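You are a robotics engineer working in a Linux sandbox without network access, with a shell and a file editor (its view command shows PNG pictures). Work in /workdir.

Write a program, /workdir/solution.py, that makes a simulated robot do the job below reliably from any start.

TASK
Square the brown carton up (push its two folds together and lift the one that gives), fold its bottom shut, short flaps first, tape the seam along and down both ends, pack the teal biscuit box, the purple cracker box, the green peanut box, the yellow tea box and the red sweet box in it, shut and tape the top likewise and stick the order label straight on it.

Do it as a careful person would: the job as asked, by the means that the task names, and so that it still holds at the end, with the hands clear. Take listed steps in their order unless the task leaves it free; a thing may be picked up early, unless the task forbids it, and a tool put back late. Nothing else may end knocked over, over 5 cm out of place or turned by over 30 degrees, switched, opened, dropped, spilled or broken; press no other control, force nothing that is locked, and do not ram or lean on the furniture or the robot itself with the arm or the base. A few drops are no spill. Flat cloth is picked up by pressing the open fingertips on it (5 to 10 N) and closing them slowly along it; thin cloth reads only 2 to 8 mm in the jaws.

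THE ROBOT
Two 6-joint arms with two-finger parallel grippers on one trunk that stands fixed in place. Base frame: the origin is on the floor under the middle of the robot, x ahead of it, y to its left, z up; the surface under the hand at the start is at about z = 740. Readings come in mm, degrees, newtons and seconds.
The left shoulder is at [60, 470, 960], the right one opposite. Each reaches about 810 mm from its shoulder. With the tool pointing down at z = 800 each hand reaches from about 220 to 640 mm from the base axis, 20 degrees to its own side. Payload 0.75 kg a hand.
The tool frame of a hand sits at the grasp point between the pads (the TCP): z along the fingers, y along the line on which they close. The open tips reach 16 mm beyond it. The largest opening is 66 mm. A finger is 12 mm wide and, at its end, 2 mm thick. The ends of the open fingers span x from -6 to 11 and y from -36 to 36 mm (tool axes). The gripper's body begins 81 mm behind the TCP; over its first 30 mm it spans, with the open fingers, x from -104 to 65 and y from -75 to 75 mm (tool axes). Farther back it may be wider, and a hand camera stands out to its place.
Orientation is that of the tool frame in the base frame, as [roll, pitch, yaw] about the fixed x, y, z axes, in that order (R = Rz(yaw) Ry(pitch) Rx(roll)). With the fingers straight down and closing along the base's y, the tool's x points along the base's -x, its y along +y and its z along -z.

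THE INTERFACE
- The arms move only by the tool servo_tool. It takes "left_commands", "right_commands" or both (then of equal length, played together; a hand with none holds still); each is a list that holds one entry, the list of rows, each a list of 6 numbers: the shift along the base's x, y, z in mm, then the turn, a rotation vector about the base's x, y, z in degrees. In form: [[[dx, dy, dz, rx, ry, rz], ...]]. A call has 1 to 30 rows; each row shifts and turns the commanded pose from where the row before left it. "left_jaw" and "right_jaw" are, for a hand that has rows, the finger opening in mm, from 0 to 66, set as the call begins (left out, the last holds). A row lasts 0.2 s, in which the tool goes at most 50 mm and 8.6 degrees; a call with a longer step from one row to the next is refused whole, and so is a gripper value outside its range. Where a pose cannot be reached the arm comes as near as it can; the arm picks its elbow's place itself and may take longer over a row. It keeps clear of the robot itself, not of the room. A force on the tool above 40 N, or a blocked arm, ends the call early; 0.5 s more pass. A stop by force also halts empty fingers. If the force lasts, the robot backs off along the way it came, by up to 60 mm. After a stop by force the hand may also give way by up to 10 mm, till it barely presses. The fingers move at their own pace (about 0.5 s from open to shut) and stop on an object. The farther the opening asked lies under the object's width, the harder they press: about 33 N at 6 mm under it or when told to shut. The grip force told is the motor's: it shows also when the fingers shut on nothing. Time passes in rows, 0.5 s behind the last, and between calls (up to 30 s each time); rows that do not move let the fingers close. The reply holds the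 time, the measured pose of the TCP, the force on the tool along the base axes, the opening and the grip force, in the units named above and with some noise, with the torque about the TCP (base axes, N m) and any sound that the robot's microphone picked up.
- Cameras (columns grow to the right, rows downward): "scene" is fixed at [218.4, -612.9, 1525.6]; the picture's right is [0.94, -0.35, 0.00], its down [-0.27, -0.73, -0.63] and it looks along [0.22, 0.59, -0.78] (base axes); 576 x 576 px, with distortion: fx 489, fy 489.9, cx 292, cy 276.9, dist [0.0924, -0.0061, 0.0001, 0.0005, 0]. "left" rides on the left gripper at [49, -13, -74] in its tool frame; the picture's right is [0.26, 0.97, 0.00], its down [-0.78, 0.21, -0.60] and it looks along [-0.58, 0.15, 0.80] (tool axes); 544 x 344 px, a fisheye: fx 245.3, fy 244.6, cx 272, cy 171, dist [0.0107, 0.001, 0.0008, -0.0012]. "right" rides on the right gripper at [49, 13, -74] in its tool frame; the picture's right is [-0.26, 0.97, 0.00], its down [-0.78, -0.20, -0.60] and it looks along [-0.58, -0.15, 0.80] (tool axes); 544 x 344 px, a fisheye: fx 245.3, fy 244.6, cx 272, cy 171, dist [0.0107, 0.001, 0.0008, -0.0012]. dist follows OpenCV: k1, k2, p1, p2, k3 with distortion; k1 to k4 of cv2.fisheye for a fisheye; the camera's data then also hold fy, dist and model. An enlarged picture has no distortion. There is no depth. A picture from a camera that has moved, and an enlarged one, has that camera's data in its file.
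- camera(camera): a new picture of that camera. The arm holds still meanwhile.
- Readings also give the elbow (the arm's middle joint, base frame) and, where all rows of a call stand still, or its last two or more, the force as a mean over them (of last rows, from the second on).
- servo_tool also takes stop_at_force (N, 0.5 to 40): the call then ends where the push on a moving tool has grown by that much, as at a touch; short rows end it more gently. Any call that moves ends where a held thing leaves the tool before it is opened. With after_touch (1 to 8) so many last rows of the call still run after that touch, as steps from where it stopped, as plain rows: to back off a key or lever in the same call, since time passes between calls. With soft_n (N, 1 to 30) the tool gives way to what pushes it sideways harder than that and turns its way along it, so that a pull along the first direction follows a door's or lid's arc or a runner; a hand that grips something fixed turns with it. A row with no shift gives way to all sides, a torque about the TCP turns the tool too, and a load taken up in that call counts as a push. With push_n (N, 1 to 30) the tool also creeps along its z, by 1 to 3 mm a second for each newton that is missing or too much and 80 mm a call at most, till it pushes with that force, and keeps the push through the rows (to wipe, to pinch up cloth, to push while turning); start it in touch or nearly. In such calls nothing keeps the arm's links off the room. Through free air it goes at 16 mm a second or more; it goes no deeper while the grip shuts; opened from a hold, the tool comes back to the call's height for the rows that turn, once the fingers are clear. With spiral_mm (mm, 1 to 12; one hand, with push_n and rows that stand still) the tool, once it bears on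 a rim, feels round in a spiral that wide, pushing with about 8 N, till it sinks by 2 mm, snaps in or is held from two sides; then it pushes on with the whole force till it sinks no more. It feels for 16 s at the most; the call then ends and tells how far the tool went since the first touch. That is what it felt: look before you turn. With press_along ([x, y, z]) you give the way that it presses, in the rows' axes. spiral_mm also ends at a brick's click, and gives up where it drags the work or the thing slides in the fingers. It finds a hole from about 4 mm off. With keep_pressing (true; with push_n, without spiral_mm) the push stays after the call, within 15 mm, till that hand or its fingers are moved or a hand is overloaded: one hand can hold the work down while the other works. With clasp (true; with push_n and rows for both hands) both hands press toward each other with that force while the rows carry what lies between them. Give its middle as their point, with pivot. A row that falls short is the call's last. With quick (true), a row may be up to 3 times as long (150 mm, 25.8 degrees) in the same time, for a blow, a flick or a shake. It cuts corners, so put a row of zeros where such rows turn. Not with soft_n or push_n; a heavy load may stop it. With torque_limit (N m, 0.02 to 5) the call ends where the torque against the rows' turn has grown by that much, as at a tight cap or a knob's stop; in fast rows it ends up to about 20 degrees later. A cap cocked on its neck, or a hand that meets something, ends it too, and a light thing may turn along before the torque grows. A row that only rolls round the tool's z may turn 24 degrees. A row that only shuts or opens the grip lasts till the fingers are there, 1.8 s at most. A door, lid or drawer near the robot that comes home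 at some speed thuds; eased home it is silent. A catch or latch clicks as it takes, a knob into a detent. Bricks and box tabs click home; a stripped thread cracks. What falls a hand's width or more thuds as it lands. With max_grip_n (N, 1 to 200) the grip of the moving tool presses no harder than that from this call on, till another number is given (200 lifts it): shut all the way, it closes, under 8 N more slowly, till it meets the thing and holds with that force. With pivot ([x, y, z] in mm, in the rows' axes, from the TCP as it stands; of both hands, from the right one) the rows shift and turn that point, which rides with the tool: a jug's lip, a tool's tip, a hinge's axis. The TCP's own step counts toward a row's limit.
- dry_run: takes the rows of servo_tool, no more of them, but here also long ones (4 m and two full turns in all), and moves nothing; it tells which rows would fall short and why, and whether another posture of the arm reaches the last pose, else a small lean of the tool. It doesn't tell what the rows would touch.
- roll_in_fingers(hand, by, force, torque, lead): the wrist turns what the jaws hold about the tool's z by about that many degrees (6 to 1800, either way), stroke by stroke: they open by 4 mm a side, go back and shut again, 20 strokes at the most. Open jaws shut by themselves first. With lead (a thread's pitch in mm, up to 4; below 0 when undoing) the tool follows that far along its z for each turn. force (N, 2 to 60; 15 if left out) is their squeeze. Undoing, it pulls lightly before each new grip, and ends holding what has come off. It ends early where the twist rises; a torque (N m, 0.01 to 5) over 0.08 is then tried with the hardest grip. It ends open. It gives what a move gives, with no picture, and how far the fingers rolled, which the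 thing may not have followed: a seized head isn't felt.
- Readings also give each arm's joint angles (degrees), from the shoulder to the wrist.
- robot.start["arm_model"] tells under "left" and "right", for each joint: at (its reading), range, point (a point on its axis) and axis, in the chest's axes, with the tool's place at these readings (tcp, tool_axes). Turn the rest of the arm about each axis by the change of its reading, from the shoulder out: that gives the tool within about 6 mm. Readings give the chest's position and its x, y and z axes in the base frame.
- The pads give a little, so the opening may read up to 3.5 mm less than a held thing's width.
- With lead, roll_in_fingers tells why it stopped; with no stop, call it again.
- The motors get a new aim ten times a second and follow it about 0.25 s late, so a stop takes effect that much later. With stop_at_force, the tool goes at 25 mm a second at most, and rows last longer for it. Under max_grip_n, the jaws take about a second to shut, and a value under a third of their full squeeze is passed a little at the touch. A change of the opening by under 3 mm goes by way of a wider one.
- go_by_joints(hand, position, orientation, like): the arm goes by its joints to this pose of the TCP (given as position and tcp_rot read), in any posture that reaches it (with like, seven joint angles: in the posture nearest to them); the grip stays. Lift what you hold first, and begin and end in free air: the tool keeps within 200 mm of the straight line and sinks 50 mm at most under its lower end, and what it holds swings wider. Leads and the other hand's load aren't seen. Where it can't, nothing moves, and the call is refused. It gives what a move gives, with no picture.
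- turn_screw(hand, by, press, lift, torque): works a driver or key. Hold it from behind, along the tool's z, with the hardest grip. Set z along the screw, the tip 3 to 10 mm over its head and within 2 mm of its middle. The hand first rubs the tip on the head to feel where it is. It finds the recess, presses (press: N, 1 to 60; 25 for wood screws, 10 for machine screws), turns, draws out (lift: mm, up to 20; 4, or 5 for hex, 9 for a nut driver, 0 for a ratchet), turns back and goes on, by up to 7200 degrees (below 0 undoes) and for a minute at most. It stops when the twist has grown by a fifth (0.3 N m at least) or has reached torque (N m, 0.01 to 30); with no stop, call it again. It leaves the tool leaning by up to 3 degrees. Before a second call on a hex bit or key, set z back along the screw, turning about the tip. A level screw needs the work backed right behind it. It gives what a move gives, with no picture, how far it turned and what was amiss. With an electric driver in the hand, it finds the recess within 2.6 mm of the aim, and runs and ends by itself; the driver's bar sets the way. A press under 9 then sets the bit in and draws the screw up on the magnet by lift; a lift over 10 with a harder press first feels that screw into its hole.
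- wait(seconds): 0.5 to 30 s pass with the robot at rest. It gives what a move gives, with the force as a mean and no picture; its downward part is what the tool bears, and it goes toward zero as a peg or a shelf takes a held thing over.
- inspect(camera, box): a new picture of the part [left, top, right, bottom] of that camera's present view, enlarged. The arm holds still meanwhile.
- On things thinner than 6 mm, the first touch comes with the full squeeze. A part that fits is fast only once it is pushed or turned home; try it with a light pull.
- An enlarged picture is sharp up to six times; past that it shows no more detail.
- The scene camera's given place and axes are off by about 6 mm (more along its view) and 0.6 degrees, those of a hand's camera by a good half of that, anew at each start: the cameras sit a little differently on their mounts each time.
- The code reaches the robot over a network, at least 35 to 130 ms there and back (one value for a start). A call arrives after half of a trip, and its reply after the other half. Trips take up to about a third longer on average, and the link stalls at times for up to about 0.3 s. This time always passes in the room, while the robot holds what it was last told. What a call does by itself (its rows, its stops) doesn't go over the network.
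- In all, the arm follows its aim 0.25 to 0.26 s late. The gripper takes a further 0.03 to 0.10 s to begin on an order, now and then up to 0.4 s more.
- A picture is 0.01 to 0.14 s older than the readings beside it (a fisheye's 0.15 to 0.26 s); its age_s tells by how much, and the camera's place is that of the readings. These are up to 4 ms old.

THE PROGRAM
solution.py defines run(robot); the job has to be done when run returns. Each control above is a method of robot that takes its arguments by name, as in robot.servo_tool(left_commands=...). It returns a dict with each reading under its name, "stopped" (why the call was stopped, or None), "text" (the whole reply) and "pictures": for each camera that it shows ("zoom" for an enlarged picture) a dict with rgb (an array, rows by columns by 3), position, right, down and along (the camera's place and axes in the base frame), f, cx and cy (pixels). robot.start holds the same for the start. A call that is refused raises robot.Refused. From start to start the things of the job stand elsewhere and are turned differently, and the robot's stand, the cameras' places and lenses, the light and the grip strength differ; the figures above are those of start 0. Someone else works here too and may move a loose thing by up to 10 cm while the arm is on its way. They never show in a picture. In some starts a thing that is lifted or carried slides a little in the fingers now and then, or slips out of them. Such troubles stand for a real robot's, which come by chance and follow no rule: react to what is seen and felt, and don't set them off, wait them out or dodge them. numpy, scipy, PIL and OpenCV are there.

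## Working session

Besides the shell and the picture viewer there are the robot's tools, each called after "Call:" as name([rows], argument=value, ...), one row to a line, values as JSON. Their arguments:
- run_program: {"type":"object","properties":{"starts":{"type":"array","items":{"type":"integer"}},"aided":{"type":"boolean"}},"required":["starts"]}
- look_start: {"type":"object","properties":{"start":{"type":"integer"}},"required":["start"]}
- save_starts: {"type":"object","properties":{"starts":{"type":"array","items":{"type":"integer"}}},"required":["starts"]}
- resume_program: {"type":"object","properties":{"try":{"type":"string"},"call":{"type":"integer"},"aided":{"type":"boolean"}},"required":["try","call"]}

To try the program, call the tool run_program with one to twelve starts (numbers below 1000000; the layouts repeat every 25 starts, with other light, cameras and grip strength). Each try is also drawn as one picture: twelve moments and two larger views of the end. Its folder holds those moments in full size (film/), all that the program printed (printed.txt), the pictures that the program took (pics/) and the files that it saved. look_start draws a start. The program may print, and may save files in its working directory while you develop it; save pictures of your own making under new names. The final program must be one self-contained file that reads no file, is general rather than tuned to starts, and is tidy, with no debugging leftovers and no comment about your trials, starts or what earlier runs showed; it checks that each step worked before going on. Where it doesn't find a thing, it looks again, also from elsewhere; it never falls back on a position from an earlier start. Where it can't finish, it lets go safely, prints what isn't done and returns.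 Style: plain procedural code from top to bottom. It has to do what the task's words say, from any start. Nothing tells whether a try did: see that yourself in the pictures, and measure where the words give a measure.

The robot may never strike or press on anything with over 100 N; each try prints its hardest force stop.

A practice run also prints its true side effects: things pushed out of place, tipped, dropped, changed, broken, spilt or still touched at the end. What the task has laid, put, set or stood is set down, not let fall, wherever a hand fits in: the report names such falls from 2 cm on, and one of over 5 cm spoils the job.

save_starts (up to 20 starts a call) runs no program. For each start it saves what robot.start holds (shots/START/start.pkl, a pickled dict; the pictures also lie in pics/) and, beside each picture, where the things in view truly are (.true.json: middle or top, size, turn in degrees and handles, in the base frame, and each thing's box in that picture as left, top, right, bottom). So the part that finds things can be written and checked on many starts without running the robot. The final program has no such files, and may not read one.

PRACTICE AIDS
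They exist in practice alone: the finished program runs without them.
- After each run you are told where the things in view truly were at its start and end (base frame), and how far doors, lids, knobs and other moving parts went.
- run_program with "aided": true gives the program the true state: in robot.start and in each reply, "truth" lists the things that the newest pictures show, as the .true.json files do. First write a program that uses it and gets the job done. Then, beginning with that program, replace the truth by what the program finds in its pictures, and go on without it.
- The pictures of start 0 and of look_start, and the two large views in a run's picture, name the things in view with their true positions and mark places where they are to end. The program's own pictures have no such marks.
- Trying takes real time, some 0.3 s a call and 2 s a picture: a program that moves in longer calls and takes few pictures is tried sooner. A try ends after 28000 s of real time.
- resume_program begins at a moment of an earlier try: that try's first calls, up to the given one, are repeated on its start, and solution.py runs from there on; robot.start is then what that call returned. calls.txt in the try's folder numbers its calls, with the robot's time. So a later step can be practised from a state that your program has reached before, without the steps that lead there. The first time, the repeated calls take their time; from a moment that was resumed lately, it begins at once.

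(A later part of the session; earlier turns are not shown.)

```bash
cd /workdir; cat src/00_base.py src/10_robot.py
```

```text
"""Erects a carton, tapes its bottom, packs five boxes, tapes its top and labels it.

Units are mm, degrees and newtons. A pose is a 4x4 matrix in the base frame.
"""
import functools
import itertools
import math
from types import SimpleNamespace

import cv2
import numpy as np
from scipy.sparse import coo_matrix
from scipy.sparse.csgraph import connected_components, dijkstra
from scipy.spatial import cKDTree
from scipy.spatial.transform import Rotation

TABLE = 740.0
ARMS = ("left", "right")
MIRROR = {"left": -1.0, "right": 1.0}
SHOULDER = {"left": np.array([60.0, 470, 960]), "right": np.array([60.0, -470, 960])}
UPPER_ARM, FOREARM, HAND, ELBOW_OFFSET = 305.94, 300.0, 199.7, 11.31
JOINT_LOW = np.array([-175, -104, ELBOW_OFFSET, -175, -105, -175.0])
JOINT_HIGH = np.array([175, 70, 178, 175, 112, 175.0])
STIFFNESS = np.array([62, 220, 230, 60, 100, 20.0])  # N m per radian
SAG = np.array([0, 0.15, 0.15, 0.68, 0.43, 0])  # degrees per N m of the arm's own weight
FRICTION = np.array([0.18, 0.5, 0.42, 0.25, 0.2, 0.25])  # degrees of lag
LOAD_FRICTION = np.array([0, 0.04, 0, 0, 0, 0])  # degrees of lag per N m
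FINGERTIP = np.array([2.5, 0, 16])
UP = np.array([0, 0, 1.0])
PARK = np.array([5, -48, 136, 0, 72, 0.0])
EMPTY = SimpleNamespace(blocks=[], points=np.zeros((0, 3)), weight=0, centre=np.zeros(3), contact=FINGERTIP, seat=0)

S = SimpleNamespace()  # what the program knows about the robot and the things


class Trouble(Exception):
    """A step did not work out."""


# ---------------------------------------------------------------- geometry

def vec(*values):
    return np.array(values, float)


def unit(v):
    v = np.asarray(v, float)
    return v / np.linalg.norm(v, axis=-1, keepdims=True)


def norm(v):
    return np.linalg.norm(v, axis=-1)


def sin(angle):
    return math.sin(math.radians(angle))


def cos(angle):
    return math.cos(math.radians(angle))


def wrap(angle, period=360):
    return (angle + period / 2) % period - period / 2


def heading(v):
    return math.degrees(math.atan2(v[1], v[0]))


def rx(a):
    return np.array([[1, 0, 0], [0, cos(a), -sin(a)], [0, sin(a), cos(a)]])


def ry(a):
    return np.array([[cos(a), 0, sin(a)], [0, 1, 0], [-sin(a), 0, cos(a)]])


def rz(a):
    return np.array([[cos(a), -sin(a), 0], [sin(a), cos(a), 0], [0, 0, 1]])


def rotation(rotvec):
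    return cv2.Rodrigues(np.radians(np.asarray(rotvec, float)))[0]


def rotvec(R):
    return Rotation.from_matrix(R).as_rotvec(degrees=True)


def pose(p=(0, 0, 0), R=np.eye(3)):
    T = np.eye(4)
    T[:3, :3], T[:3, 3] = R, p
    return T


def inverse(T):
    return pose(-T[:3, :3].T @ T[:3, 3], T[:3, :3].T)


def apply(T, points):
    return np.asarray(points, float) @ T[:3, :3].T + T[:3, 3]


def shifted(T, v):
    return pose(T[:3, 3] + v, T[:3, :3])


def about(point, R):
    """The turn R about a point."""
    return pose(point - R @ np.asarray(point, float), R)


def frame(z, y):
    x = unit(np.cross(y, z))
    return np.column_stack([x, np.cross(unit(z), x), unit(z)])


def difference(T0, T1):
    return np.r_[T1[:3, 3] - T0[:3, 3], rotvec(T1[:3, :3] @ T0[:3, :3].T)]


def stepped(T, step):
    return pose(T[:3, 3] + step[:3], rotation(step[3:]) @ T[:3, :3])


def aim(towards, tilt, roll=0):
    """Fingers leaning by tilt from straight down; at roll 0 they close level, camera underneath."""
    return rz(towards) @ ry(-tilt) @ np.diag([-1.0, 1, -1]) @ rz(roll)


def tip(point, R, local=FINGERTIP):
    """The tool pose that has the middle between the fingertips, or another point of the hand, at this point."""
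    return pose(point - R @ local, R)


# ---------------------------------------------------------------- kinematics

def chain(arm, q):
    """The tool pose, and a point on each joint's axis with that axis."""
    s = MIRROR[arm]
    R1 = rz(s * q[0])
    R2 = R1 @ ry(q[1])
    R3 = R2 @ ry(q[2])
    R4 = R3 @ rz(s * q[3])
    R6 = R4 @ ry(q[4]) @ rz(s * q[5])
    elbow = SHOULDER[arm] + R2 @ vec(60, 0, 300)
    wrist = elbow + R3[:, 2] * FOREARM
    points = np.array([SHOULDER[arm], SHOULDER[arm], elbow, wrist, wrist, wrist])
    axes = np.array([s * UP, R1[:, 1], R1[:, 1], s * R3[:, 2], R4[:, 1], s * R6[:, 2]])
    return pose(wrist + R6[:, 2] * HAND, R6), points, axes


def forward(arm, q):
    return chain(arm, q)[0]


def solutions(arm, T):
    """The joint angles for a tool pose, with the wrist bent either way."""
    s = MIRROR[arm]
    w = T[:3, 3] - T[:3, 2] * HAND - SHOULDER[arm]
    c = (w @ w - UPPER_ARM ** 2 - FOREARM ** 2) / (2 * UPPER_ARM * FOREARM)
    if abs(c) > 1:
        return []
    bend = math.degrees(math.acos(c))
    lean = heading((w[2], math.hypot(w[0], w[1]))) - heading((UPPER_ARM + FOREARM * c, FOREARM * sin(bend)))
    M = (rz(heading(w)) @ ry(lean + bend)).T @ T[:3, :3]
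    q4, q6 = heading(M[:, 2]), heading((-M[2, 0], M[2, 1]))
    q5 = math.degrees(math.acos(min(1, max(-1, M[2, 2]))))
    base = (s * heading(w), lean - ELBOW_OFFSET, bend + ELBOW_OFFSET)
    return [vec(*base, s * q4, q5, s * q6), vec(*base, s * wrap(q4 + 180), -q5, s * wrap(q6 + 180))]


def nearest(arm, T, q):
    """The joint angles for a tool pose that follow on from q, or None."""
    options = [q + wrap(k - q) for k in solutions(arm, T)]
    return min(options, key=lambda k: np.abs(k - q).sum(), default=None)


def margin(q):
    """How far the joints are from their limits."""
    return min((q - JOINT_LOW).min(), (JOINT_HIGH - q).min())


def torques(arm, q, force, local):
    """The joint torques (N m) with which a point of the hand presses with this force."""
    T, points, axes = chain(arm, q)
    return (np.cross(apply(T, local) - points, force) * axes).sum(1) / 1000


def weight_torques(arm, q):
    T, points, axes = chain(arm, q)
    shoulder, elbow, wrist = points[1:4]
    masses = ((7.8, shoulder + 0.7 * (elbow - shoulder), 2), (7.4, elbow + 0.55 * (wrist - elbow), 3),
              (7.6, apply(T, (-7, 0, -104)), 6))
    return sum((np.cross(at - points, UP * newtons) * axes).sum(1) * (np.arange(6) < joints)
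               for newtons, at, joints in masses) / 1000


# ---------------------------------------------------------------- moving the soft arms

def call(name, **arguments):
    reply = getattr(S.robot, name)(**arguments)
    if "left_position" in reply:
        S.reading = reply
    return reply


def read_pose(arm):
    R = Rotation.from_euler("xyz", S.reading[arm + "_tcp_rot"], degrees=True).as_matrix()
    return pose(S.reading[arm + "_position"], R)


def read_joints(arm):
    return np.delete(np.array(S.reading[arm + "_joint angles"], float), 2)


def where(arm):
    """Where the tool truly is."""
    q = read_joints(arm)
    return forward(arm, q + S.offset[arm]) @ inverse(forward(arm, q)) @ read_pose(arm)


def goal(arm):
    """Where the tool was last sent, without the lead that makes it press."""
    return forward(arm, S.q[arm])


def opening(arm):
    return S.reading[arm + "_gripper_width"]


def felt(arm):
    return np.array(S.reading[arm + "_contact_force"], float)


def restart_from_reading(arm):
    S.command[arm] = read_pose(arm)
    S.q[arm] = read_joints(arm) + S.offset[arm]
    S.force[arm] = np.zeros(3)
    S.trim[arm] = np.zeros(6)


def fix_command(arm):
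    """Makes the robot's command equal to the one that is kept here. Only in free air."""
    T = S.command[arm]
    call("go_by_joints", hand=arm, position=T[:3, 3].tolist(), like=list(S.reading[arm + "_joint angles"]),
         orientation=Rotation.from_matrix(T[:3, :3]).as_euler("xyz", degrees=True).tolist())


def take_over(robot):
    """Sets both arms' commands to known poses."""
    S.robot, S.reading = robot, robot.start
    S.offset, S.mount, S.trim, S.slack = ({arm: np.zeros(6) for arm in ARMS} for _ in range(4))
    S.load = dict.fromkeys(ARMS, EMPTY)
    S.command, S.q, S.force = {}, {}, {}
    S.scene_error, S.room, S.boxes = np.zeros(6), furniture(), {}
    for arm in ARMS:
        restart_from_reading(arm)
    for arm in ARMS:
        fix_command(arm)


def pressing(target, force):
    """A waypoint at which the hand presses on the work with this force."""
    return target, np.asarray(force, float)


def spell_out(starts, paths, speed, turn):
    """Rows of (joint angles, force) for each arm. Poses are joined by straight lines, joint angles evenly."""
    rows = {arm: [starts[arm]] for arm in paths}
    for k in range(max(map(len, paths.values()))):
        legs, count = {}, 1
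        for arm, path in paths.items():
            point = path[min(k, len(path) - 1)]
            target, force = point if isinstance(point, tuple) else (point, np.zeros(3))
            q0, force0 = rows[arm][-1]
            T0 = forward(arm, q0)
            if target.ndim == 1:
                way = [forward(arm, q0 + (target - q0) * t) for t in np.linspace(0, 1, 9)]
                steps = 8 * np.array([difference(a, b) for a, b in zip(way, way[1:])])
                size = max(norm(steps[:, :3]).max() / speed, norm(steps[:, 3:]).max() / turn,
                           np.abs(target - q0).max() / (1.5 * turn))
                step = target - q0
            else:
                step = difference(T0, target)
                size = max(norm(step[:3]) / speed, norm(step[3:]) / turn)
            count = max(count, math.ceil(size - 1e-6), math.ceil(norm(force - force0) / 6))
            legs[arm] = target.ndim, q0, T0, step, force0, force
        for arm, (kind, q0, T0, step, force0, force) in legs.items():
            for t in np.arange(1, count + 1) / count:
                q = q0 + step * t if kind == 1 else nearest(arm, stepped(T0, step * t), rows[arm][-1][0])
                if q is None:
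                    raise Trouble(f"the {arm} arm does not reach")
                rows[arm].append((q, force0 + (force - force0) * t))
    return rows


def servo_pose(arm, q, force, slack, trim):
    """The command that brings the arm to q against its weight, its friction and the work."""
    load = S.load[arm]
    weight = weight_torques(arm, q)
    work = torques(arm, q, force, load.contact) + torques(arm, q, UP * load.weight, load.centre)
    lead = SAG * weight + np.degrees(work / STIFFNESS) + (FRICTION + LOAD_FRICTION * np.abs(weight)) * slack
    return forward(arm, q - S.offset[arm] + trim + lead)


def move(left=None, right=None, speed=36, turn=7, jaws=None, hold=0, **limits):
    """Runs the arms through their waypoints together. Tells why it was stopped, if it was."""
    paths = {arm: path if isinstance(path, list) else [path]
             for arm, path in zip(ARMS, (left, right)) if path is not None}
    rows = spell_out({arm: (S.q[arm], S.force[arm]) for arm in paths}, paths, speed, turn)
    plan, last = [], {arm: (S.command[arm], S.slack[arm], S.trim[arm]) for arm in paths}
    for k in range(1, len(next(iter(rows.values())))):
        now = {}
        for arm in paths:
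            q, force = rows[arm][k]
            change = q - rows[arm][k - 1][0]
            slack = np.clip(last[arm][1] + change / 0.25, -1, 1)
            trim = last[arm][2] * np.exp(-np.abs(change) / 15)
            now[arm] = servo_pose(arm, q, force, slack, trim), slack, trim
        steps = {arm: difference(last[arm][0], now[arm][0]) for arm in paths}
        parts = max(1, *(math.ceil(max(norm(s[:3]) / 49, norm(s[3:]) / 8.5)) for s in steps.values()))
        plan += [{arm: (steps[arm] / parts, *now[arm], *rows[arm][k]) for arm in paths}] * parts
        last = now
    plan += [{arm: (np.zeros(6), *plan[-1][arm][1:]) for arm in paths}] * hold
    for first in range(0, len(plan), 30):
        batch = plan[first:first + 30]
        arguments = {arm + "_commands": [[row[arm][0].tolist() for row in batch]] for arm in paths}
        arguments.update({arm + "_jaw": float(width) for arm, width in (jaws or {}).items()})
        for arm in paths:
            for row in batch:
                S.command[arm] = stepped(S.command[arm], row[arm][0])
            S.slack[arm], S.trim[arm], S.q[arm], S.force[arm] = batch[-1][arm][2:]
        reply = call("servo_tool", **arguments, **limits)
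        if reply["stopped"] or "out of reach" in reply["text"]:
            for arm in paths:
                restart_from_reading(arm)
            return reply["stopped"] or "out of reach"
    return None


def go(arm, path, jaw=None, **options):
    return move(**{arm: path}, jaws=None if jaw is None else {arm: jaw}, **options)


def settle(*arms, within=2.0):
    """Trims the commands till the hands, in free air, truly are where they were sent."""
    for _ in range(3):
        off = [arm for arm in arms if norm(where(arm)[:3, 3] - goal(arm)[:3, 3]) > within]
        if not off:
            return
        for arm in off:
            reached = nearest(arm, where(arm), S.q[arm])
            error = S.q[arm] - (read_joints(arm) + S.offset[arm] if reached is None or abs(reached[4]) < 15 else reached)
            error[np.abs(error) < (0.08, 0.08, 0.1, 0.25, 0.25, 0.4)] = 0
            reverses = error * S.slack[arm] < 0
            S.trim[arm] = S.trim[arm] + error * np.where(reverses, 0.5, 1)
            S.slack[arm] = np.where(error == 0, S.slack[arm], np.sign(error))
        move(**{arm: pressing(S.q[arm], S.force[arm]) for arm in off})


def posture(arm, T):
    """The joint angles for a tool pose that keep farthest from the limits."""
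    options = sorted(solutions(arm, T), key=lambda q: abs(q[3]) + 0.5 * abs(q[5]) + 1000 * (margin(q) < 2))
    if not options or margin(options[0]) < 2:
        raise Trouble(f"the {arm} arm does not reach")
    return options[0]
```

```bash
cd /workdir; cat src/15_room.py src/20_calib.py src/30_things.py
```

```text
# ---------------------------------------------------------------- keeping clear of things

def block(T, size):
    return SimpleNamespace(pose=T, half=vec(*size) / 2)


def between(low, high):
    return block(pose((vec(*low) + high) / 2), vec(*high) - low)


def placed(T, blocks):
    return [block(T @ b.pose, 2 * b.half) for b in blocks]


def surface(blocks, step=17):
    """Points all over the blocks."""
    points = [np.zeros((0, 3))]
    for b in blocks:
        grid = np.array(list(itertools.product(*(np.linspace(-1, 1, math.ceil(2 * h / step) + 1) for h in b.half))))
        points.append(apply(b.pose, grid[(np.abs(grid) == 1).any(1)] * b.half))
    return np.vstack(points)


def furniture():
    poster = pose((810, 0, 850), frame((-0.87, 0, 0.49), (0, 1, 0)))
    return {"table": [between((255, -1500, TABLE - 100), (1000, 1500, TABLE))],
            "bench": [between((-300, -900, 0), (172, 900, 832))],
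            "poster": placed(poster, [between((-130, -1500, -100), (260, 1500, 0))])}


def hand_blocks(arm):
    """The gripper's body with both cameras and the wrist, in the tool frame."""
    return [between((-23, -75, -99), (19, 75, -75)), between((-40, -22, -135), (28, 22, -95)),
            block(pose((-90, 0, -116), ry(24)), (48, 50, 26)), between((-70, -12, -135), (-40, 12, -112)),
            block(pose((40, 13 * MIRROR[arm], -83)), (46, 22, 20)), between((-34, -34, -222), (34, 34, -135))]


@functools.cache
def hand_points(arm, jaw):
    fingers = [(x, side * (jaw / 2 + y), 16 - back) for back in range(0, 90, 8) for side in (-1, 1)
               for x in (-3 - min(0.38 * back, 26), 8 + min(0.27 * back, 18))
               for y in (0.07 * back, 2 + min(0.42 * back, 22))]
    return np.vstack([fingers, surface(hand_blocks(arm))])


def arm_blocks(arm, q, jaw):
    """The whole arm with its load, in the base frame."""
    T, joints, axes = chain(arm, q)
    links = [block(pose((a + b) / 2, frame(b - a, axes[1])), (width, width, norm(b - a) + 40))
             for a, b, width in ((joints[1], joints[2], 90), (joints[2], joints[3], 60))]
    fingers = [between((-6 - x, -jaw / 2 - y, z - 30), (10 + x, jaw / 2 + y, z))
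               for x, y, z in ((6, 10, 16), (16, 20, -14), (20, 24, -44))]
    return links + placed(T, hand_blocks(arm) + fingers + S.load[arm].blocks)


def stacked(blocks):
    poses = np.array([b.pose for b in blocks])
    return poses[:, :3, :3], np.einsum("bji,bj->bi", poses[:, :3, :3], poses[:, :3, 3]), np.array([b.half for b in blocks])


def obstacles(arm, ignore=()):
    other = ARMS[arm == "left"]
    room = {**S.room, other: arm_blocks(other, S.q[other], opening(other))}
    return stacked([b for name, blocks in room.items() if name not in ignore for b in blocks])


def distances(points, stack):
    """For each of the stacked blocks the distance of the nearest point; negative inside."""
    axes, centres, half = stack
    out = np.abs(points @ axes - centres[:, None]) - half[:, None]
    return (norm(np.maximum(out, 0)) + np.minimum(out.max(-1), 0)).min(1)


def clearance(arm, q, stack, jaw, load=EMPTY):
    T, joints, _ = chain(arm, q)
    points = apply(T, np.vstack([hand_points(arm, round(jaw)), load.points]))
    near = distances(points[::12], stack) < 110
    hand = distances(points, [part[near] for part in stack]).min(initial=60)
    return min(hand, distances(np.linspace(joints[2], joints[3], 8), stack).min() - 32)


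def follow(arm, q, way):
    """The joint angles along straight lines through the poses, or None where the arm cannot do that smoothly."""
    path = [q]
    for start, end in zip(way, way[1:]):
        step = difference(start, end)
        count = math.ceil(max(norm(step[:3]) / 25, norm(step[3:]) / 8, 1))
        for t in np.arange(1, count + 1) / count:
            path.append(nearest(arm, stepped(start, step * t), path[-1]))
            if path[-1] is None or np.abs(path[-1] - path[-2]).max() > 30:
                return None
    return path


def ease(path):
    """How far, in degrees, a path keeps from the joints' limits, the straight elbow and the straight wrist."""
    path = np.array(path)
    return min(margin(path), path[:, 2].min() - ELBOW_OFFSET - 12, 2 * np.abs(path[:, 4]).min() - 10)


def choose(arm, options, jaw, ignore=(), load=EMPTY, least=3):
    """The best of several options, each with a way of poses and a cost; None if the arm can follow none of them.

    The option is given its first and last joint angles and a score.
    """
    stack, paths, best = obstacles(arm, ignore), [], None
    for option in options:
        for q in solutions(arm, option.way[0]):
            path = follow(arm, q, option.way) if ease([q]) > 4 else None
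            if path and ease(path) > 4:
                paths.append((min(ease(path), 14) - 0.02 * (abs(q[3]) + abs(q[5]) / 2) - option.cost, path, option))
    for merit, path, option in sorted(paths, key=lambda entry: -entry[0]):
        if best and merit + 16 <= best.score:
            break
        room = 16
        for q in path[::-1]:
            room = min(room, clearance(arm, q, stack, jaw, load)) if room >= least else room
        if room >= least and (not best or merit + room > best.score):
            best = SimpleNamespace(**vars(option), first=path[0], last=path[-1], score=merit + room)
    return best


def option(way, cost=0.0, **more):
    return SimpleNamespace(way=way, cost=cost, **more)


def route(arm, target, jaw):
    """Joint angles to go through on the way to the target: the shortest clear way over a few likely postures."""
    stack, load, start = obstacles(arm), S.load[arm], S.q[arm]
    ends = [(forward(arm, q)[:3, 3], clearance(arm, q, stack, jaw, load)) for q in (start, target)]

    def clear(q):
        T = forward(arm, q)
        wanted = min(26, *(room - 3 + 0.12 * norm(T[:3, 3] - at) for at, room in ends))
        return seated(T, load) and clearance(arm, q, stack, jaw, load) > wanted

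    def length(a, b):
        return max(norm(forward(arm, a)[:3, 3] - forward(arm, b)[:3, 3]), 3.5 * np.abs(a - b).max())

    nodes, random = [start, target], np.random.default_rng(0)
    for q in (start, target):
        T = forward(arm, q)
        ways_out = [UP * 40, UP * 90, UP * 170, UP * 260, -T[:3, 2] * 50, UP * 80 - T[:3, 2] * 100]
        nodes += [nearest(arm, shifted(T, out), q) for out in ways_out]
    for _ in range(70):
        nodes.append(start + (target - start) * random.random() + random.normal((0, -20, 0, 0, 0, 0), (22, 20, 22, 30, 30, 30)))
    nodes = nodes[:2] + [q for q in nodes[2:] + [PARK] if q is not None and margin(q) > 4 and clear(q)]
    costs = np.array([[length(a, b) + 40 for b in nodes] for a in nodes])
    proven = set()
    while True:
        before = dijkstra(costs, indices=1, return_predecessors=True)[1]
        if before[0] < 0:
            raise Trouble(f"the {arm} arm finds no clear way")
        path = [0]
        while path[-1] != 1:
            path.append(before[path[-1]])
        for i, j in zip(path, path[1:]):
            steps = np.linspace(nodes[i], nodes[j], math.ceil(costs[i, j] / 18) + 1)[1:-1]
            if (i, j) not in proven and not all(map(clear, random.permutation(steps))):
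                costs[i, j] = costs[j, i] = np.inf
                break
            proven.add((i, j))
        else:
            return [nodes[i] for i in path[1:]]


def run_way(arm, path, jaw=None, **options):
    """Like go, for a way on which nothing should stop the hand."""
    reason = go(arm, path, jaw, **options)
    if reason:
        raise Trouble(f"the {arm} arm was stopped: {reason}")


def both(left, right, **options):
    reason = move(left, right, **options)
    if reason:
        raise Trouble(f"the arms were stopped: {reason}")


def travel(arm, target, jaw=None, speed=38):
    """Takes the arm through free air to these joint angles."""
    run_way(arm, route(arm, target, max(opening(arm), jaw or 0)), jaw, speed=speed, turn=speed / 5)


def park(*arms):
    for arm in arms:
        if np.abs(S.q[arm] - PARK).max() > 1:
            travel(arm, PARK)


def approach(arm, options, jaw, what, ignore=(), least=3):
    """Takes the arm to the beginning of the best option and returns that."""
    best = choose(arm, options, jaw, ignore, S.load[arm], least)
    if not best:
        raise Trouble(f"the {arm} hand cannot get at {what}")
    travel(arm, best.first, None if S.load[arm].blocks else jaw)
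    return best


def load_of(blocks, weight, centre, contact=FINGERTIP, seat=0):
    """What a hand carries, in its tool frame. With seat (1 or -1) its weight has to turn it that way round y."""
    return SimpleNamespace(blocks=blocks, points=surface(blocks, 22), weight=weight, centre=centre, contact=contact, seat=seat)


def seated(T, load):
    return load.seat * np.cross(T[:3, :3] @ load.centre, -UP * load.weight) @ T[:3, 1] > -90


# ---------------------------------------------------------------- cameras and their calibration

SURVEY = np.array([[29, 32, 60, 0, 86, 91], [79, 9, 124, -77, 73, 161], [56, -9, 141, -53, 79, 38],
                   [67, -4, 126, -80, 66, -12], [27, 29, 72, 32, 82, -8], [10, 37, 66, 59, 88, -140],
                   [-19, -21, 148, 75, 54, -38]], float)
TEXTURED_PLANES = ((pose((0, 0, 770)), (250, 760, -700, 420)),
                   (pose((810, 0, 850), frame((-0.87, 0, 0.49), (0, 1, 0))), (-130, 160, -900, 400)))
OPEN_FINGERS = ([(0, 116), (55, 124), (196, 94), (198, 132), (144, 242), (114, 320), (130, 344), (0, 344)],
                [(349, 132), (332, 160), (351, 260), (356, 344), (544, 344), (534, 236), (505, 216), (470, 214)])


def true_camera(view, offset, mount, scene_error):
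    if view.camera == "scene":
        return stepped(view.given, scene_error)
    arm = view.camera
    local = inverse(forward(arm, view.q)) @ view.given
    return forward(arm, view.q + offset[arm]) @ stepped(local, mount[arm])


def as_view(camera, picture):
    u, _, vt = np.linalg.svd(np.column_stack([picture[k] for k in ("right", "down", "along")]))
    view = SimpleNamespace(camera=camera, rgb=np.ascontiguousarray(picture["rgb"]),
                           given=pose(picture["position"], u @ vt), model=picture.get("model"),
                           dist=picture.get("dist"), centre=vec(picture["cx"], picture["cy"]),
                           focal=vec(picture["f"], picture.get("fy", picture["f"])),
                           q=None if camera == "scene" else read_joints(camera))
    view.pose = true_camera(view, S.offset, S.mount, S.scene_error)
    view.free = np.ones(view.rgb.shape[:2], np.uint8)
    if view.model == "fisheye":
        free = cv2.circle(0 * view.free, (272, 171), 266, 1, -1)
        cv2.fillPoly(free, [np.array(finger) for finger in OPEN_FINGERS], 0)
        view.free = free if camera == "left" else free[:, ::-1].copy()
    return view


def look(camera):
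    return as_view(camera, call("camera", camera=camera)["pictures"][camera])


def distortion(view, r):
    """The factor by which the lens stretches the radius r."""
    if not view.model:
        return 1 + 0 * r
    k = view.dist if view.model == "fisheye" else (view.dist[0], view.dist[1], view.dist[4], 0)
    r2 = r * r
    return 1 + r2 * (k[0] + r2 * (k[1] + r2 * (k[2] + r2 * k[3])))


def project(view, points):
    """Picture coordinates; pixel (0, 0) has its middle at (0, 0)."""
    p = (np.asarray(points, float) - view.pose[:3, 3]) @ view.pose[:3, :3]
    across = np.hypot(p[..., 0], p[..., 1]) + 1e-9
    r = np.minimum(np.arctan2(across, p[..., 2]), 1.5)
    if view.model != "fisheye":
        r = np.tan(np.minimum(r, 1.1))
    return p[..., :2] * (r * distortion(view, r) / across)[..., None] * view.focal + view.centre - 0.5


def local_rays(view, pixels):
    p = (np.asarray(pixels, float) + 0.5 - view.centre) / view.focal
    seen = r = norm(p) + 1e-9
    for _ in range(6):
        r = seen / distortion(view, r)
    angle = r if view.model == "fisheye" else np.arctan(r)
    return np.concatenate([p * (np.sin(angle) / seen)[..., None], np.cos(angle)[..., None]], -1)


def rays(view, pixels):
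    return local_rays(view, pixels) @ view.pose[:3, :3].T


def sample(image, pixels, smooth=cv2.INTER_LINEAR):
    """The image's values at these places; zero outside it."""
    flat = pixels.reshape(-1, 2).astype(np.float32)
    padded = np.vstack([flat, np.zeros((1024 - len(flat) % 1024, 2), np.float32)]).reshape(-1, 1024, 2)
    values = cv2.remap(image, padded, None, smooth).reshape(-1, *image.shape[2:])
    return values[:len(flat)].reshape(*pixels.shape[:-1], *image.shape[2:])


def plane_features(view, plane, extent, step=1.2):
    """Keypoints of the picture as it would look from straight above the plane."""
    x, y = np.meshgrid(np.arange(extent[0], extent[1], step), np.arange(extent[3], extent[2], -step))
    points = apply(plane, np.dstack([x, y, 0 * x]))
    pixels = project(view, points)
    flat = sample(cv2.cvtColor(view.rgb, cv2.COLOR_RGB2GRAY), pixels, cv2.INTER_CUBIC)
    usable = sample(view.free, pixels, cv2.INTER_NEAREST) * (unit(view.pose[:3, 3] - points) @ plane[:3, 2] > 0.3)
    sift = cv2.SIFT_create(1200, contrastThreshold=0.02)
    keys, marks = sift.detectAndCompute(flat, cv2.erode(usable, np.ones((7, 7))))
    if marks is None:
        keys, marks = [], np.zeros((0, 128), np.float32)
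    at = (np.array([k.pt for k in keys]).reshape(-1, 2) - 0.25) * step
    points = apply(plane, np.column_stack([extent[0] + at[:, 0], extent[3] - at[:, 1], 0 * at[:, 0]]))
    return SimpleNamespace(points=points, rays=local_rays(view, project(view, points)),
                           marks=np.sqrt(marks / marks.sum(1, keepdims=True)), turns=vec(*[k.angle for k in keys]))


def matched_points(views, features, strict):
    """Points seen in three or more views: for each sighting its view, its point's number, its ray and its place."""
    first = np.cumsum([0] + [len(f.points) for f in features])
    links = [np.zeros((0, 2), int)]
    for (i, a), (j, b) in itertools.combinations(enumerate(features), 2):
        if min(len(a.points), len(b.points)) < 5:
            continue
        alike = a.marks @ b.marks.T
        alike[norm(a.points[:, None] - b.points) > (60 if strict else 130)] = 0
        alike[np.abs(wrap(a.turns[:, None] - b.turns)) > 25] = 0
        if strict:
            A, B = views[i].pose, views[j].pose
            planes = unit(np.cross(A[:3, 3] - B[:3, 3], a.rays @ A[:3, :3].T))
            alike[np.abs(planes @ B[:3, :3] @ b.rays.T) > 0.015] = 0
        partner, (second, best) = alike.argmax(1), np.partition(alike, -2, axis=1)[:, -2:].T
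        good = (alike.argmax(0)[partner] == np.arange(len(partner))) & (1 - best < 0.5 * (1 - np.maximum(second, 0.8)))
        if good.sum() >= 4:
            links.append(np.column_stack([first[i] + np.flatnonzero(good), first[j] + partner[good]]))
    links = np.vstack(links)
    label = connected_components(coo_matrix((np.ones(len(links)), links.T), shape=(first[-1],) * 2), False)[1]
    kept = np.flatnonzero(np.bincount(label)[label] >= 3)
    return (np.searchsorted(first, kept, "right") - 1, label[kept],
            np.vstack([f.rays for f in features])[kept], np.vstack([f.points for f in features])[kept])


def adjust(views, bundle, heights=None):
    """Fits joint offsets, camera mounts and points to the sightings. Returns the sightings' errors in pixels."""
    def cameras(x, among):
        return [true_camera(v, dict(zip(ARMS, (x[:6], x[6:12]))), dict(zip(ARMS, (x[12:18], x[18:24]))), x[24:])
                for v in among]

    spread = np.r_[[1, 1, 1, 3, 3, 3] * 2, [2.5, 2.5, 2.5, 0.3, 0.3, 0.3] * 2, [8, 8, 8, 0.6, 0.6, 0.6]] / 2
    x = np.concatenate([*S.offset.values(), *S.mount.values(), S.scene_error])
    view_of, point_of, points = bundle.view, bundle.point, bundle.points
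    side = unit(np.cross(bundle.rays, (0, 1, 0)))
    sides = np.stack([side, np.cross(bundle.rays, side)], 1) * 245
    for n in range(18):
        poses = np.array(cameras(x, views))
        moves = np.array([[difference(a, b) * 100 for a, b in zip(poses, cameras(x + 0.01 * e, views))]
                          for e in np.eye(30)]).transpose(1, 2, 0)
        axes = np.einsum("nij,nkj->nki", poses[view_of, :3, :3], sides)
        line = points[point_of] - poses[view_of, :3, 3]
        miss = np.einsum("nki,ni->nk", axes, unit(line))
        weight = (1 + (norm(miss) / max(0.7, 20 * 0.6 ** n)) ** 2) ** (-0.5 if n < 7 else -1)
        by_point = (axes - miss[..., None] * unit(line)[:, None]) * (weight / norm(line))[:, None, None]
        by_turn = np.radians(np.cross(axes, unit(line)[:, None])) * weight[:, None, None]
        by_x = np.concatenate([-by_point, by_turn], 2) @ moves[view_of]
        errors = miss * weight[:, None]
        own, mixed = np.tile(np.eye(3) * 1e-5, (len(points), 1, 1)), np.zeros((len(points), 3, 30))
        pull = np.zeros((len(points), 3))
        np.add.at(own, point_of, by_point.transpose(0, 2, 1) @ by_point)
        np.add.at(mixed, point_of, by_point.transpose(0, 2, 1) @ by_x)
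        np.add.at(pull, point_of, np.einsum("nki,nk->ni", by_point, errors))
        if heights is not None:
            known = heights > 0
            own[known, 2, 2] += 0.5
            pull[known, 2] += 0.5 * (points[known, 2] - heights[known])
        own = np.linalg.inv(own)
        flat = by_x.reshape(-1, 30)
        normal = flat.T @ flat + np.diag(spread ** -2.0) - mixed.reshape(-1, 30).T @ (own @ mixed).reshape(-1, 30)
        slope = flat.T @ errors.ravel() + x / spread ** 2 - np.einsum("nij,ni->j", own @ mixed, pull)
        step = -np.linalg.solve(normal, slope)
        x = x + step
        points -= np.einsum("nij,nj->ni", own, pull + mixed @ step)
    S.offset, S.mount, S.scene_error = dict(zip(ARMS, (x[:6], x[6:12]))), dict(zip(ARMS, (x[12:18], x[18:24]))), x[24:]
    for view, T in zip(views, cameras(x, views)):
        view.pose = T
    return norm(miss)


def calibrate(views):
    """Finds the joints' zero errors and the cameras' true places from what the views have in common."""
    features = [[plane_features(view, *plane) for view in views] for plane in TEXTURED_PLANES]
    for strict in (False, True):
        found = [matched_points(views, of_plane, strict) for of_plane in features]
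        labels = np.concatenate([2 * f[1] + k for k, f in enumerate(found)])
        view_of, _, directions, places = (np.concatenate(part) for part in zip(*found))
        point_of = np.unique(labels, return_inverse=True)[1]
        if len(point_of) < 200:
            raise Trouble("the pictures have too little in common to calibrate the arms")
        points = np.array([np.median(places[point_of == k], 0) for k in range(point_of.max() + 1)])
        bundle = SimpleNamespace(view=view_of, point=point_of, rays=directions, points=points)
        bundle.errors = adjust(views, bundle)
    return bundle


def survey():
    """Pictures of the table from both hands in very different postures, and from the fixed camera."""
    views = []
    for q in SURVEY:
        if move(q, q, speed=45, turn=8, jaws=dict.fromkeys(ARMS, 66), hold=1):
            raise Trouble("an arm was stopped while looking round")
        views += [look(arm) for arm in ARMS]
    move(PARK, PARK, speed=45, turn=8)
    return views + [look("scene")]


# ---------------------------------------------------------------- the things
# A standing carton's frame lies on the table under its middle: u (x) along it to the left, v (y) towards the robot.

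HALF_LONG, HALF_WIDE, HEIGHT, CARD, FLAP = 113.5, 78.5, 115, 3.5, 76
LEGS = 74  # how much higher it stands while it is bottom up, on its open top flaps
RIGHT_END, LEFT_END, NEAR, FAR = range(4)
SIDES = ((180, 111.75, 109, 147), (0, 111.75, 109, 147), (90, 76.75, 113, 224), (-90, 76.75, 113, 224))  # way out, reach, hinge height, width
BOXES = {"teal": vec(115, 50, 36), "purple": vec(110, 48, 40), "green": vec(90, 45, 34),
         "yellow": vec(80, 52, 42), "red": vec(70, 40, 26)}
LABEL, LABEL_HEIGHT = vec(114, 76), 815
ROLL, ROLLER, ROLLER_RADIUS, GUN_HEIGHT = vec(35.5, 8.5, 0), vec(141.5, -50.5, 0), 12, 769
GUN = [block(pose(ROLL - UP * 2, rz(a)), (106, 42, 54)) for a in (0, 45, 90, 135)] + [
    between((-154, -28, -15), (-33, -7, 15)), between((129, -62, -29), (153, -24, 29)), between((60, -55, -29), (135, -20, 25))]


def on_table(x, y, turn, height=0):
    return pose((x, y, TABLE + height), rz(turn))


def turn_of(T):
    return heading(T[:3, 0])


def standing(W, legs, flaps=(0, 0, 0, 0)):
    return SimpleNamespace(pose=W, legs=legs, flaps=list(flaps))


def flap_frame(carton, side, angle):
    """On the middle of a flap's hinge: x out of its outer face, z towards its free edge."""
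    way_out, reach, height, _ = SIDES[side]
    return carton.pose @ pose(UP * (carton.legs + height), rz(way_out)) @ pose((reach, 0, 0), ry(-angle))


def carton_blocks(carton):
    blocks = [block(carton.pose @ pose(UP * (carton.legs + CARD)), (2 * HALF_LONG, 2 * HALF_WIDE, 2 * CARD))]
    for side, angle in enumerate(carton.flaps):
        height, width = carton.legs + SIDES[side][2], SIDES[side][3]
        blocks.append(block(flap_frame(carton, side, 0) @ pose(-UP * height / 2), (CARD, width + CARD, height)))
        blocks.append(block(flap_frame(carton, side, angle) @ pose(UP * FLAP / 2), (CARD, width, FLAP)))
    return blocks


def note_carton(carton):
    S.carton, S.room["carton"] = carton, carton_blocks(carton)
    return carton


def note_box(name, T):
    S.boxes[name], S.room[name] = T, [block(T, BOXES[name])]
    return T


def note_gun(G):
    S.gun, S.room["gun"] = G, placed(G, GUN)
    return G


def note_neighbours(G):
    """The things of another job stand to the right of the gun: a low tray in front, taller parts behind it."""
    y = G[1, 3]
    S.room["neighbours"] = [between((200, -1200, 700), (900, y - 90, 792)), between((480, -1200, 700), (900, y - 108, 862))]


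def note_label(L):
    """The label's frame has x along it, away from the end that overhangs the feeder."""
    S.label, S.room["feeder"] = L, placed(L, [between((-36, -58, -75), (88, 58, 0)), between((-57, -38, -2), (0, 38, 0))])
    return L
```

```bash
cd /workdir; cat src/60_flaps.py src/70_tape.py src/75_flip.py
```

```text
# ---------------------------------------------------------------- folding the flaps
# A finger presses a flap's edge straight down while it follows the edge's arc, so the light carton does not slide.

def edge_of(carton, side, angle, along, reach=FLAP):
    return apply(flap_frame(carton, side, angle), (CARD / 2, along, reach))


def short_flap_way(carton, side, tilt, across):
    """The closed fingers lean over the flap's edge, then their tips push it far past shut, as it springs back."""
    sign, way = (1 if side == LEFT_END else -1), []
    for angle in (0, 6, 12, 22, 35, 50, 65, 80, 95, 110, 125, 137, 152 if carton.legs else 146):
        lean = np.interp(angle, (50, 95), (30, 0))
        R = carton.pose[:3, :3] @ ry(-sign * lean) @ aim(-90, tilt)
        back = 18 if angle <= 50 else 0
        face = vec(2.5, -sign * (2 + 0.42 * back), 16 - back) if back else FINGERTIP + vec(4 * sin(tilt), 0, 0)
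        way.append(tip(edge_of(carton, side, angle, sign * across, FLAP - 18 + back), R, face))
    return [shifted(way[0], UP * 45), shifted(way[0], UP * 10), *way]


def short_flap_options(carton, side):
    return [option(short_flap_way(carton, side, tilt, across), abs(tilt - 24) / 4) for tilt, across in ((18, -30), (24, -40), (30, -50))]


def fold_short_flap(side):
    way = approach("right", short_flap_options(find_carton(), side), 0, "a short flap", ["carton"]).way
    run_way("right", way[1], speed=15)
    settle("right")
    run_way("right", [pressing(way[2], -UP * 3)] + [pressing(T, -UP * 7) for T in way[3:6]], speed=8, turn=4)
    mark("22")
    run_way("right", [pressing(T, -UP * 7) for T in way[6:10]], speed=8, turn=4)
    mark("80")
    run_way("right", [pressing(T, -UP * 9) for T in way[10:]], speed=8, turn=4)
    mark("over")
    call("wait", seconds=12)
    run_way("right", way[-1:9:-1] + [shifted(way[10], UP * 60), shifted(way[10], UP * 125)], speed=20)
    S.carton.flaps[side] = 90
    note_carton(S.carton)
    mark("left")


def long_flap_way(carton, side, steepest):
    """The undersides of the spread fingers lie across the flap's edge."""
    way = []
    for angle in (0, 5, 10, 20, 30, 40, 50, 60, 70, *((80, 86) if side == NEAR else (76,))):
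        tilt = min(steepest, 134 - angle) if side == NEAR else 60
        edge = edge_of(carton, side, angle, 10 if side == NEAR else -10) - carton.pose[:3, 1] * CARD / 2 * (1 if side == NEAR else -1)
        way.append(tip(edge, carton.pose[:3, :3] @ aim(-90, tilt), vec(13.4, 0, -4)))
    return [shifted(way[0], UP * 40), shifted(way[0], UP * 10), *way]


def long_flap_options(carton, side):
    return [option(long_flap_way(carton, side, tilt), (84 - tilt) / 4) for tilt in (84, 73, 62)]


def fold_long_flap(side):
    way = approach("right", long_flap_options(find_carton(), side), 36, "a long flap", ["carton"]).way
    run_way("right", way[1], speed=15)
    settle("right")
    run_way("right", [pressing(way[2], -UP * 3)] + [pressing(T, -UP * 8.5) for T in way[3:]], speed=8, turn=4)
    mark("long")
    if side == NEAR:
        call("wait", seconds=4)
        run_way("right", shifted(way[-2], UP * 110 + S.carton.pose[:3, 1] * 20))
    S.carton.flaps[side] = 50 if side == NEAR else 88
    note_carton(S.carton)


def on_top(carton, u, v, above, towards, tilt):
    return carton.pose @ tip(vec(u, v, carton.legs + HEIGHT + above), aim(towards, tilt))


def holding_options(carton):
    """The left hand's spread fingertips on both long flaps, at the left end."""
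    return [option([on_top(carton, 84, 0, above, 180, tilt) for above in (70, 32, 4, 0)], abs(tilt - 48) / 3) for tilt in (40, 48, 56)]


def hold_flaps():
    way = approach("left", holding_options(find_carton()), 62, "the long flaps", ["carton"]).way
    run_way("left", way[1])
    settle("left")
    run_way("left", [way[2], pressing(way[3], -UP * 18)], speed=10)
    run_way("right", [goal("right"), shifted(goal("right"), UP * 40 - S.carton.pose[:3, 0] * 20)], speed=15)
    S.carton.flaps = [90] * 4
    note_carton(S.carton)
    mark("held")


# ---------------------------------------------------------------- taping

GUN_GRASP = pose((-46, -17.7, -3), ry(-33) @ aim(0, 0, 180))
GUN_HELD = pose((-51, -17.7, -6), ry(-50) @ aim(0, 0, 180))  # lifted, it swings till its handle rests on the hand


def hold_gun(grasp):
    S.grasp, to_tool = grasp, inverse(grasp)
    S.load["right"] = load_of(placed(to_tool, GUN), 5.5, apply(to_tool, (20, 0, 0)), apply(to_tool, ROLLER), seat=-1)
    S.room.pop("gun", None)


def put_gun_back():
    T = S.gun_home @ GUN_GRASP
    best = approach("right", [option([shifted(T, UP * up), shifted(T, UP * 75)], up / 50) for up in (110, 160)], 22, "the gun's place")
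    run_way("right", best.way[1])
    settle("right", within=4)
    run_way("right", shifted(T, UP * 45), speed=15)
    S.load["right"] = EMPTY
    run_way("right", [pressing(shifted(T, UP * 25), UP * 3), pressing(shifted(T, UP * 2), UP)], speed=6, hold=2)
    run_way("right", goal("right"), 50, hold=2)
    run_way("right", shifted(T, UP * 60), speed=15)
    note_gun(S.gun_home)


def gun_at(carton, u, above, lean):
    """The tool pose that has the roller's axis over the seam, this far above the top, with the gun leaning along it."""
    R = carton.pose[:3, :3] @ ry(-lean) @ np.column_stack([(0, 0, -1), (-1, 0, 0), (0, 1, 0)])
    return tip(apply(carton.pose, (u, 0, carton.legs + HEIGHT + above)), R, ROLLER) @ S.grasp


def gun_options(G):
    T = G @ GUN_GRASP
    return [option([shifted(T, UP * up), shifted(T, UP * 45), T], up / 50) for up in (70, 130)]


def fetch_gun():
    approach("right", gun_options(S.gun), 50, "the tape gun", ["gun"])
    T = find_gun() @ GUN_GRASP
    run_way("right", shifted(T, UP * 40))
    settle("right")
    run_way("right", T, speed=12)
    run_way("right", T, 0, hold=3)
    mark("gun gripped")
    run_way("right", [pressing(shifted(T, UP * 30), UP * 5.5), pressing(shifted(T, UP * 110), UP * 5.5)], speed=15)
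    hold_gun(GUN_HELD)
    S.force["right"] = np.zeros(3)
    mark("gun lifted")


def taping_way(carton):
    """Up the right end, along the seam and down the left end, hopping over the edges: the stages of the gun's way."""
    wall = HALF_LONG + ROLLER_RADIUS
    stages = dict(start=[(-wall - 25, 30, 8), (-wall - 12, -48, 8)], first_end=[(-wall, -48, 8), (-wall, -7, 8)],
                  hop_up=[(-wall - 4, -3, 8), (-wall - 3, 20, 8), (-101, 20, 8)], first_half=[(-101, 12, 8), (-50, 12, 8)],
                  second_half=[(0, 12, 0), (104, 12, -58)], hop_down=[(106, 18, -58), (wall + 7, 15, -58), (wall + 7, -7, -58)],
                  last_end=[(wall, -7, -58), (wall, -50, -58)], cut=[(wall, -50, -32)],
                  away=[(wall + 40, -40, -32), (wall + 30, 50, -25), (40, 70, 0)])
    return SimpleNamespace(**{name: [gun_at(carton, *place) for place in places] for name, places in stages.items()})


def taping_options(carton):
    return [option([T for stage in vars(taping_way(carton)).values() for T in stage])]


def steadying_options(carton):
    """The left hand's closed fingertips on the far edge of the top, clear of the gun."""
    return [option([on_top(carton, 60, -62, above, towards, tilt) for above in (45, 6, 0)], abs(towards - 130) / 3 + (tilt - 58) / 2)
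            for towards in (120, 130, 140) for tilt in (58, 66)]


def tape_seam():
    carton = find_carton()
    way, (u, v) = taping_way(carton), carton.pose[:3, :2].T

    def roll(stage, force, speed):
        run_way("right", [pressing(T, force) for T in stage], speed=speed, turn=5, hold=1)

    approach("right", taping_options(carton), opening("right"), "the seam", ["carton", "left"], least=-5)
    run_way("right", way.start, speed=20)
    settle("right")
    run_way("right", way.first_end[0], speed=4)
    roll(way.first_end[:1], u * 7, 4)
    mark("touch")
    roll(way.first_end[1:], u * 7, 5)
    mark("first end")
    run_way("right", way.hop_up, speed=6)
    settle("right")
    roll(way.first_half[:1], -UP * 6, 4)
    roll(way.first_half[1:], v - UP * 7, 8)
    mark("first half")
    run_way("left", [goal("left"), shifted(goal("left"), UP * 30)], speed=15)
    steady = approach("left", steadying_options(carton), 0, "the carton's top", ["carton", "right"]).way
    run_way("left", [steady[1], pressing(steady[2], -UP * 18)], speed=10)
    mark("steady")
    roll(way.second_half, v - UP * 7, 8)
    mark("second half")
    run_way("right", way.hop_down, speed=6)
    settle("right")
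    roll(way.last_end[:1], -u * 6, 4)
    mark("touch")
    roll(way.last_end[1:], v - u * 6, 5)
    mark("last end")
    roll(way.cut, v - u * 6, 5)
    mark("cut")
    run_way("right", way.away[0], speed=8)
    run_way("right", way.away[1:], speed=20)
    mark("away")
    run_way("left", steady[::-1], speed=20)


# ---------------------------------------------------------------- turning the carton over

CLASP_HEIGHT, CLASP_LIFT, CLASP_FORCE = 112, 165, 8


def turning_over(start, end, sense):
    """The poses of the carton's frame, raised to the height at which it is clasped: up, round and down."""
    stages = [(0, CLASP_HEIGHT), *((t, CLASP_LIFT) for t in np.linspace(0, 1, 13)), (1, CLASP_LIFT - 15),
              (1, LEGS + HEIGHT - CLASP_HEIGHT)]
    poses = [stepped(start, difference(start, end) * t) @ pose(UP * height, rx(sense * 180 * t)) for t, height in stages]
    for C in poses[1:-2]:
        C[0, 3] += max(0, 350 - apply(C, (HALF_LONG, 0, 0))[0])
    return poses


def clasp_way(poses, side, turns):
    """A hand's way on the carton's left (1) or right (-1) end, from clear of the wall to clear of it again."""
    way = [C @ tip(vec(side * HALF_LONG, 0, 0), R) for C, R in zip(poses, turns)]
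    return [shifted(way[0], poses[0][:3, 0] * 18 * side + UP * 8), *way, shifted(way[-1], poses[-1][:3, 0] * 15 * side + UP * 10)]


def driver_options(start, end):
    """The left hand turns the carton with its spread fingertips, on which it rocks to keep off the table."""
    options = []
    for sense, roll, first, last in itertools.product((1, -1), (0, 180), (15, 30, 42), (20, 32, 45)):
        pitches = [first] + [0] * 13 + [-0.7 * last, -last]
        way = clasp_way(turning_over(start, end, sense), 1, [aim(180, 90 - pitch, roll) for pitch in pitches])
        options.append(option(way, (first + last) / 20))
    return options


def pivot_options(poses):
    """The carton turns on the right hand's closed fingertips."""
    options = []
    for oblique, tilt, roll in itertools.product((-45, -35, -20), (50, 60, 70), (-60, 0, 60, 120, 180)):
        R = aim(oblique, tilt, roll)
        if apply(tip(vec(0, 0, 0), R), surface(hand_blocks("right")))[:, 0].max() < -18:
            way = clasp_way(poses, -1, itertools.repeat(R))
            options.append(option(way, 25 * (1 - cos(oblique) * sin(tilt))))
    return options


def clasp(left_way, right_way, poses):
    """Both hands press on the carton's ends while they go their ways."""
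    left, right = ([pressing(T, sign * CLASP_FORCE * C[:3, 0]) for T, C in zip(way[1:], poses)]
                   for way, sign in ((left_way, -1), (right_way, 1)))
    settle(*ARMS)
    both([left_way[1], left[0]], [right_way[1], right[0]], speed=6, hold=2)
    mark("clasped")
    both(left[1:], right[1:], speed=11, turn=5, hold=2)
    mark("moved")
    both(left_way[-2:], right_way[-2:], speed=8)


def turn_over(place):
    start = find_carton().pose
    driver = approach("left", driver_options(start, place), 60, "the carton's left end", ["carton"])
    poses = turning_over(start, place, 0)
    clasp(driver.way, approach("right", pivot_options(poses), 0, "the carton's right end", ["carton"]).way, poses)
    note_carton(standing(place, 0))


def sliding_options(start, end):
    """The left hand's spread fingertips and the right hand's closed ones shove the upright carton along the table."""
    poses = [stepped(start, difference(start, end) * t) @ pose(UP * 70) for t in np.linspace(0, 1, 5)]
    return poses, [option(clasp_way(poses, 1, itertools.repeat(aim(180, tilt))), abs(tilt - 50) / 5) for tilt in (35, 42, 50, 60)]


def slide_carton(place):
    poses, options = sliding_options(find_carton().pose, place)
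    driver = approach("left", options, 60, "the carton's left end", ["carton"])
    pivot = approach("right", pivot_options(poses), 0, "the carton's right end", ["carton"])
    clasp(driver.way, pivot.way, poses)
    note_carton(standing(place, 0, S.carton.flaps))
```

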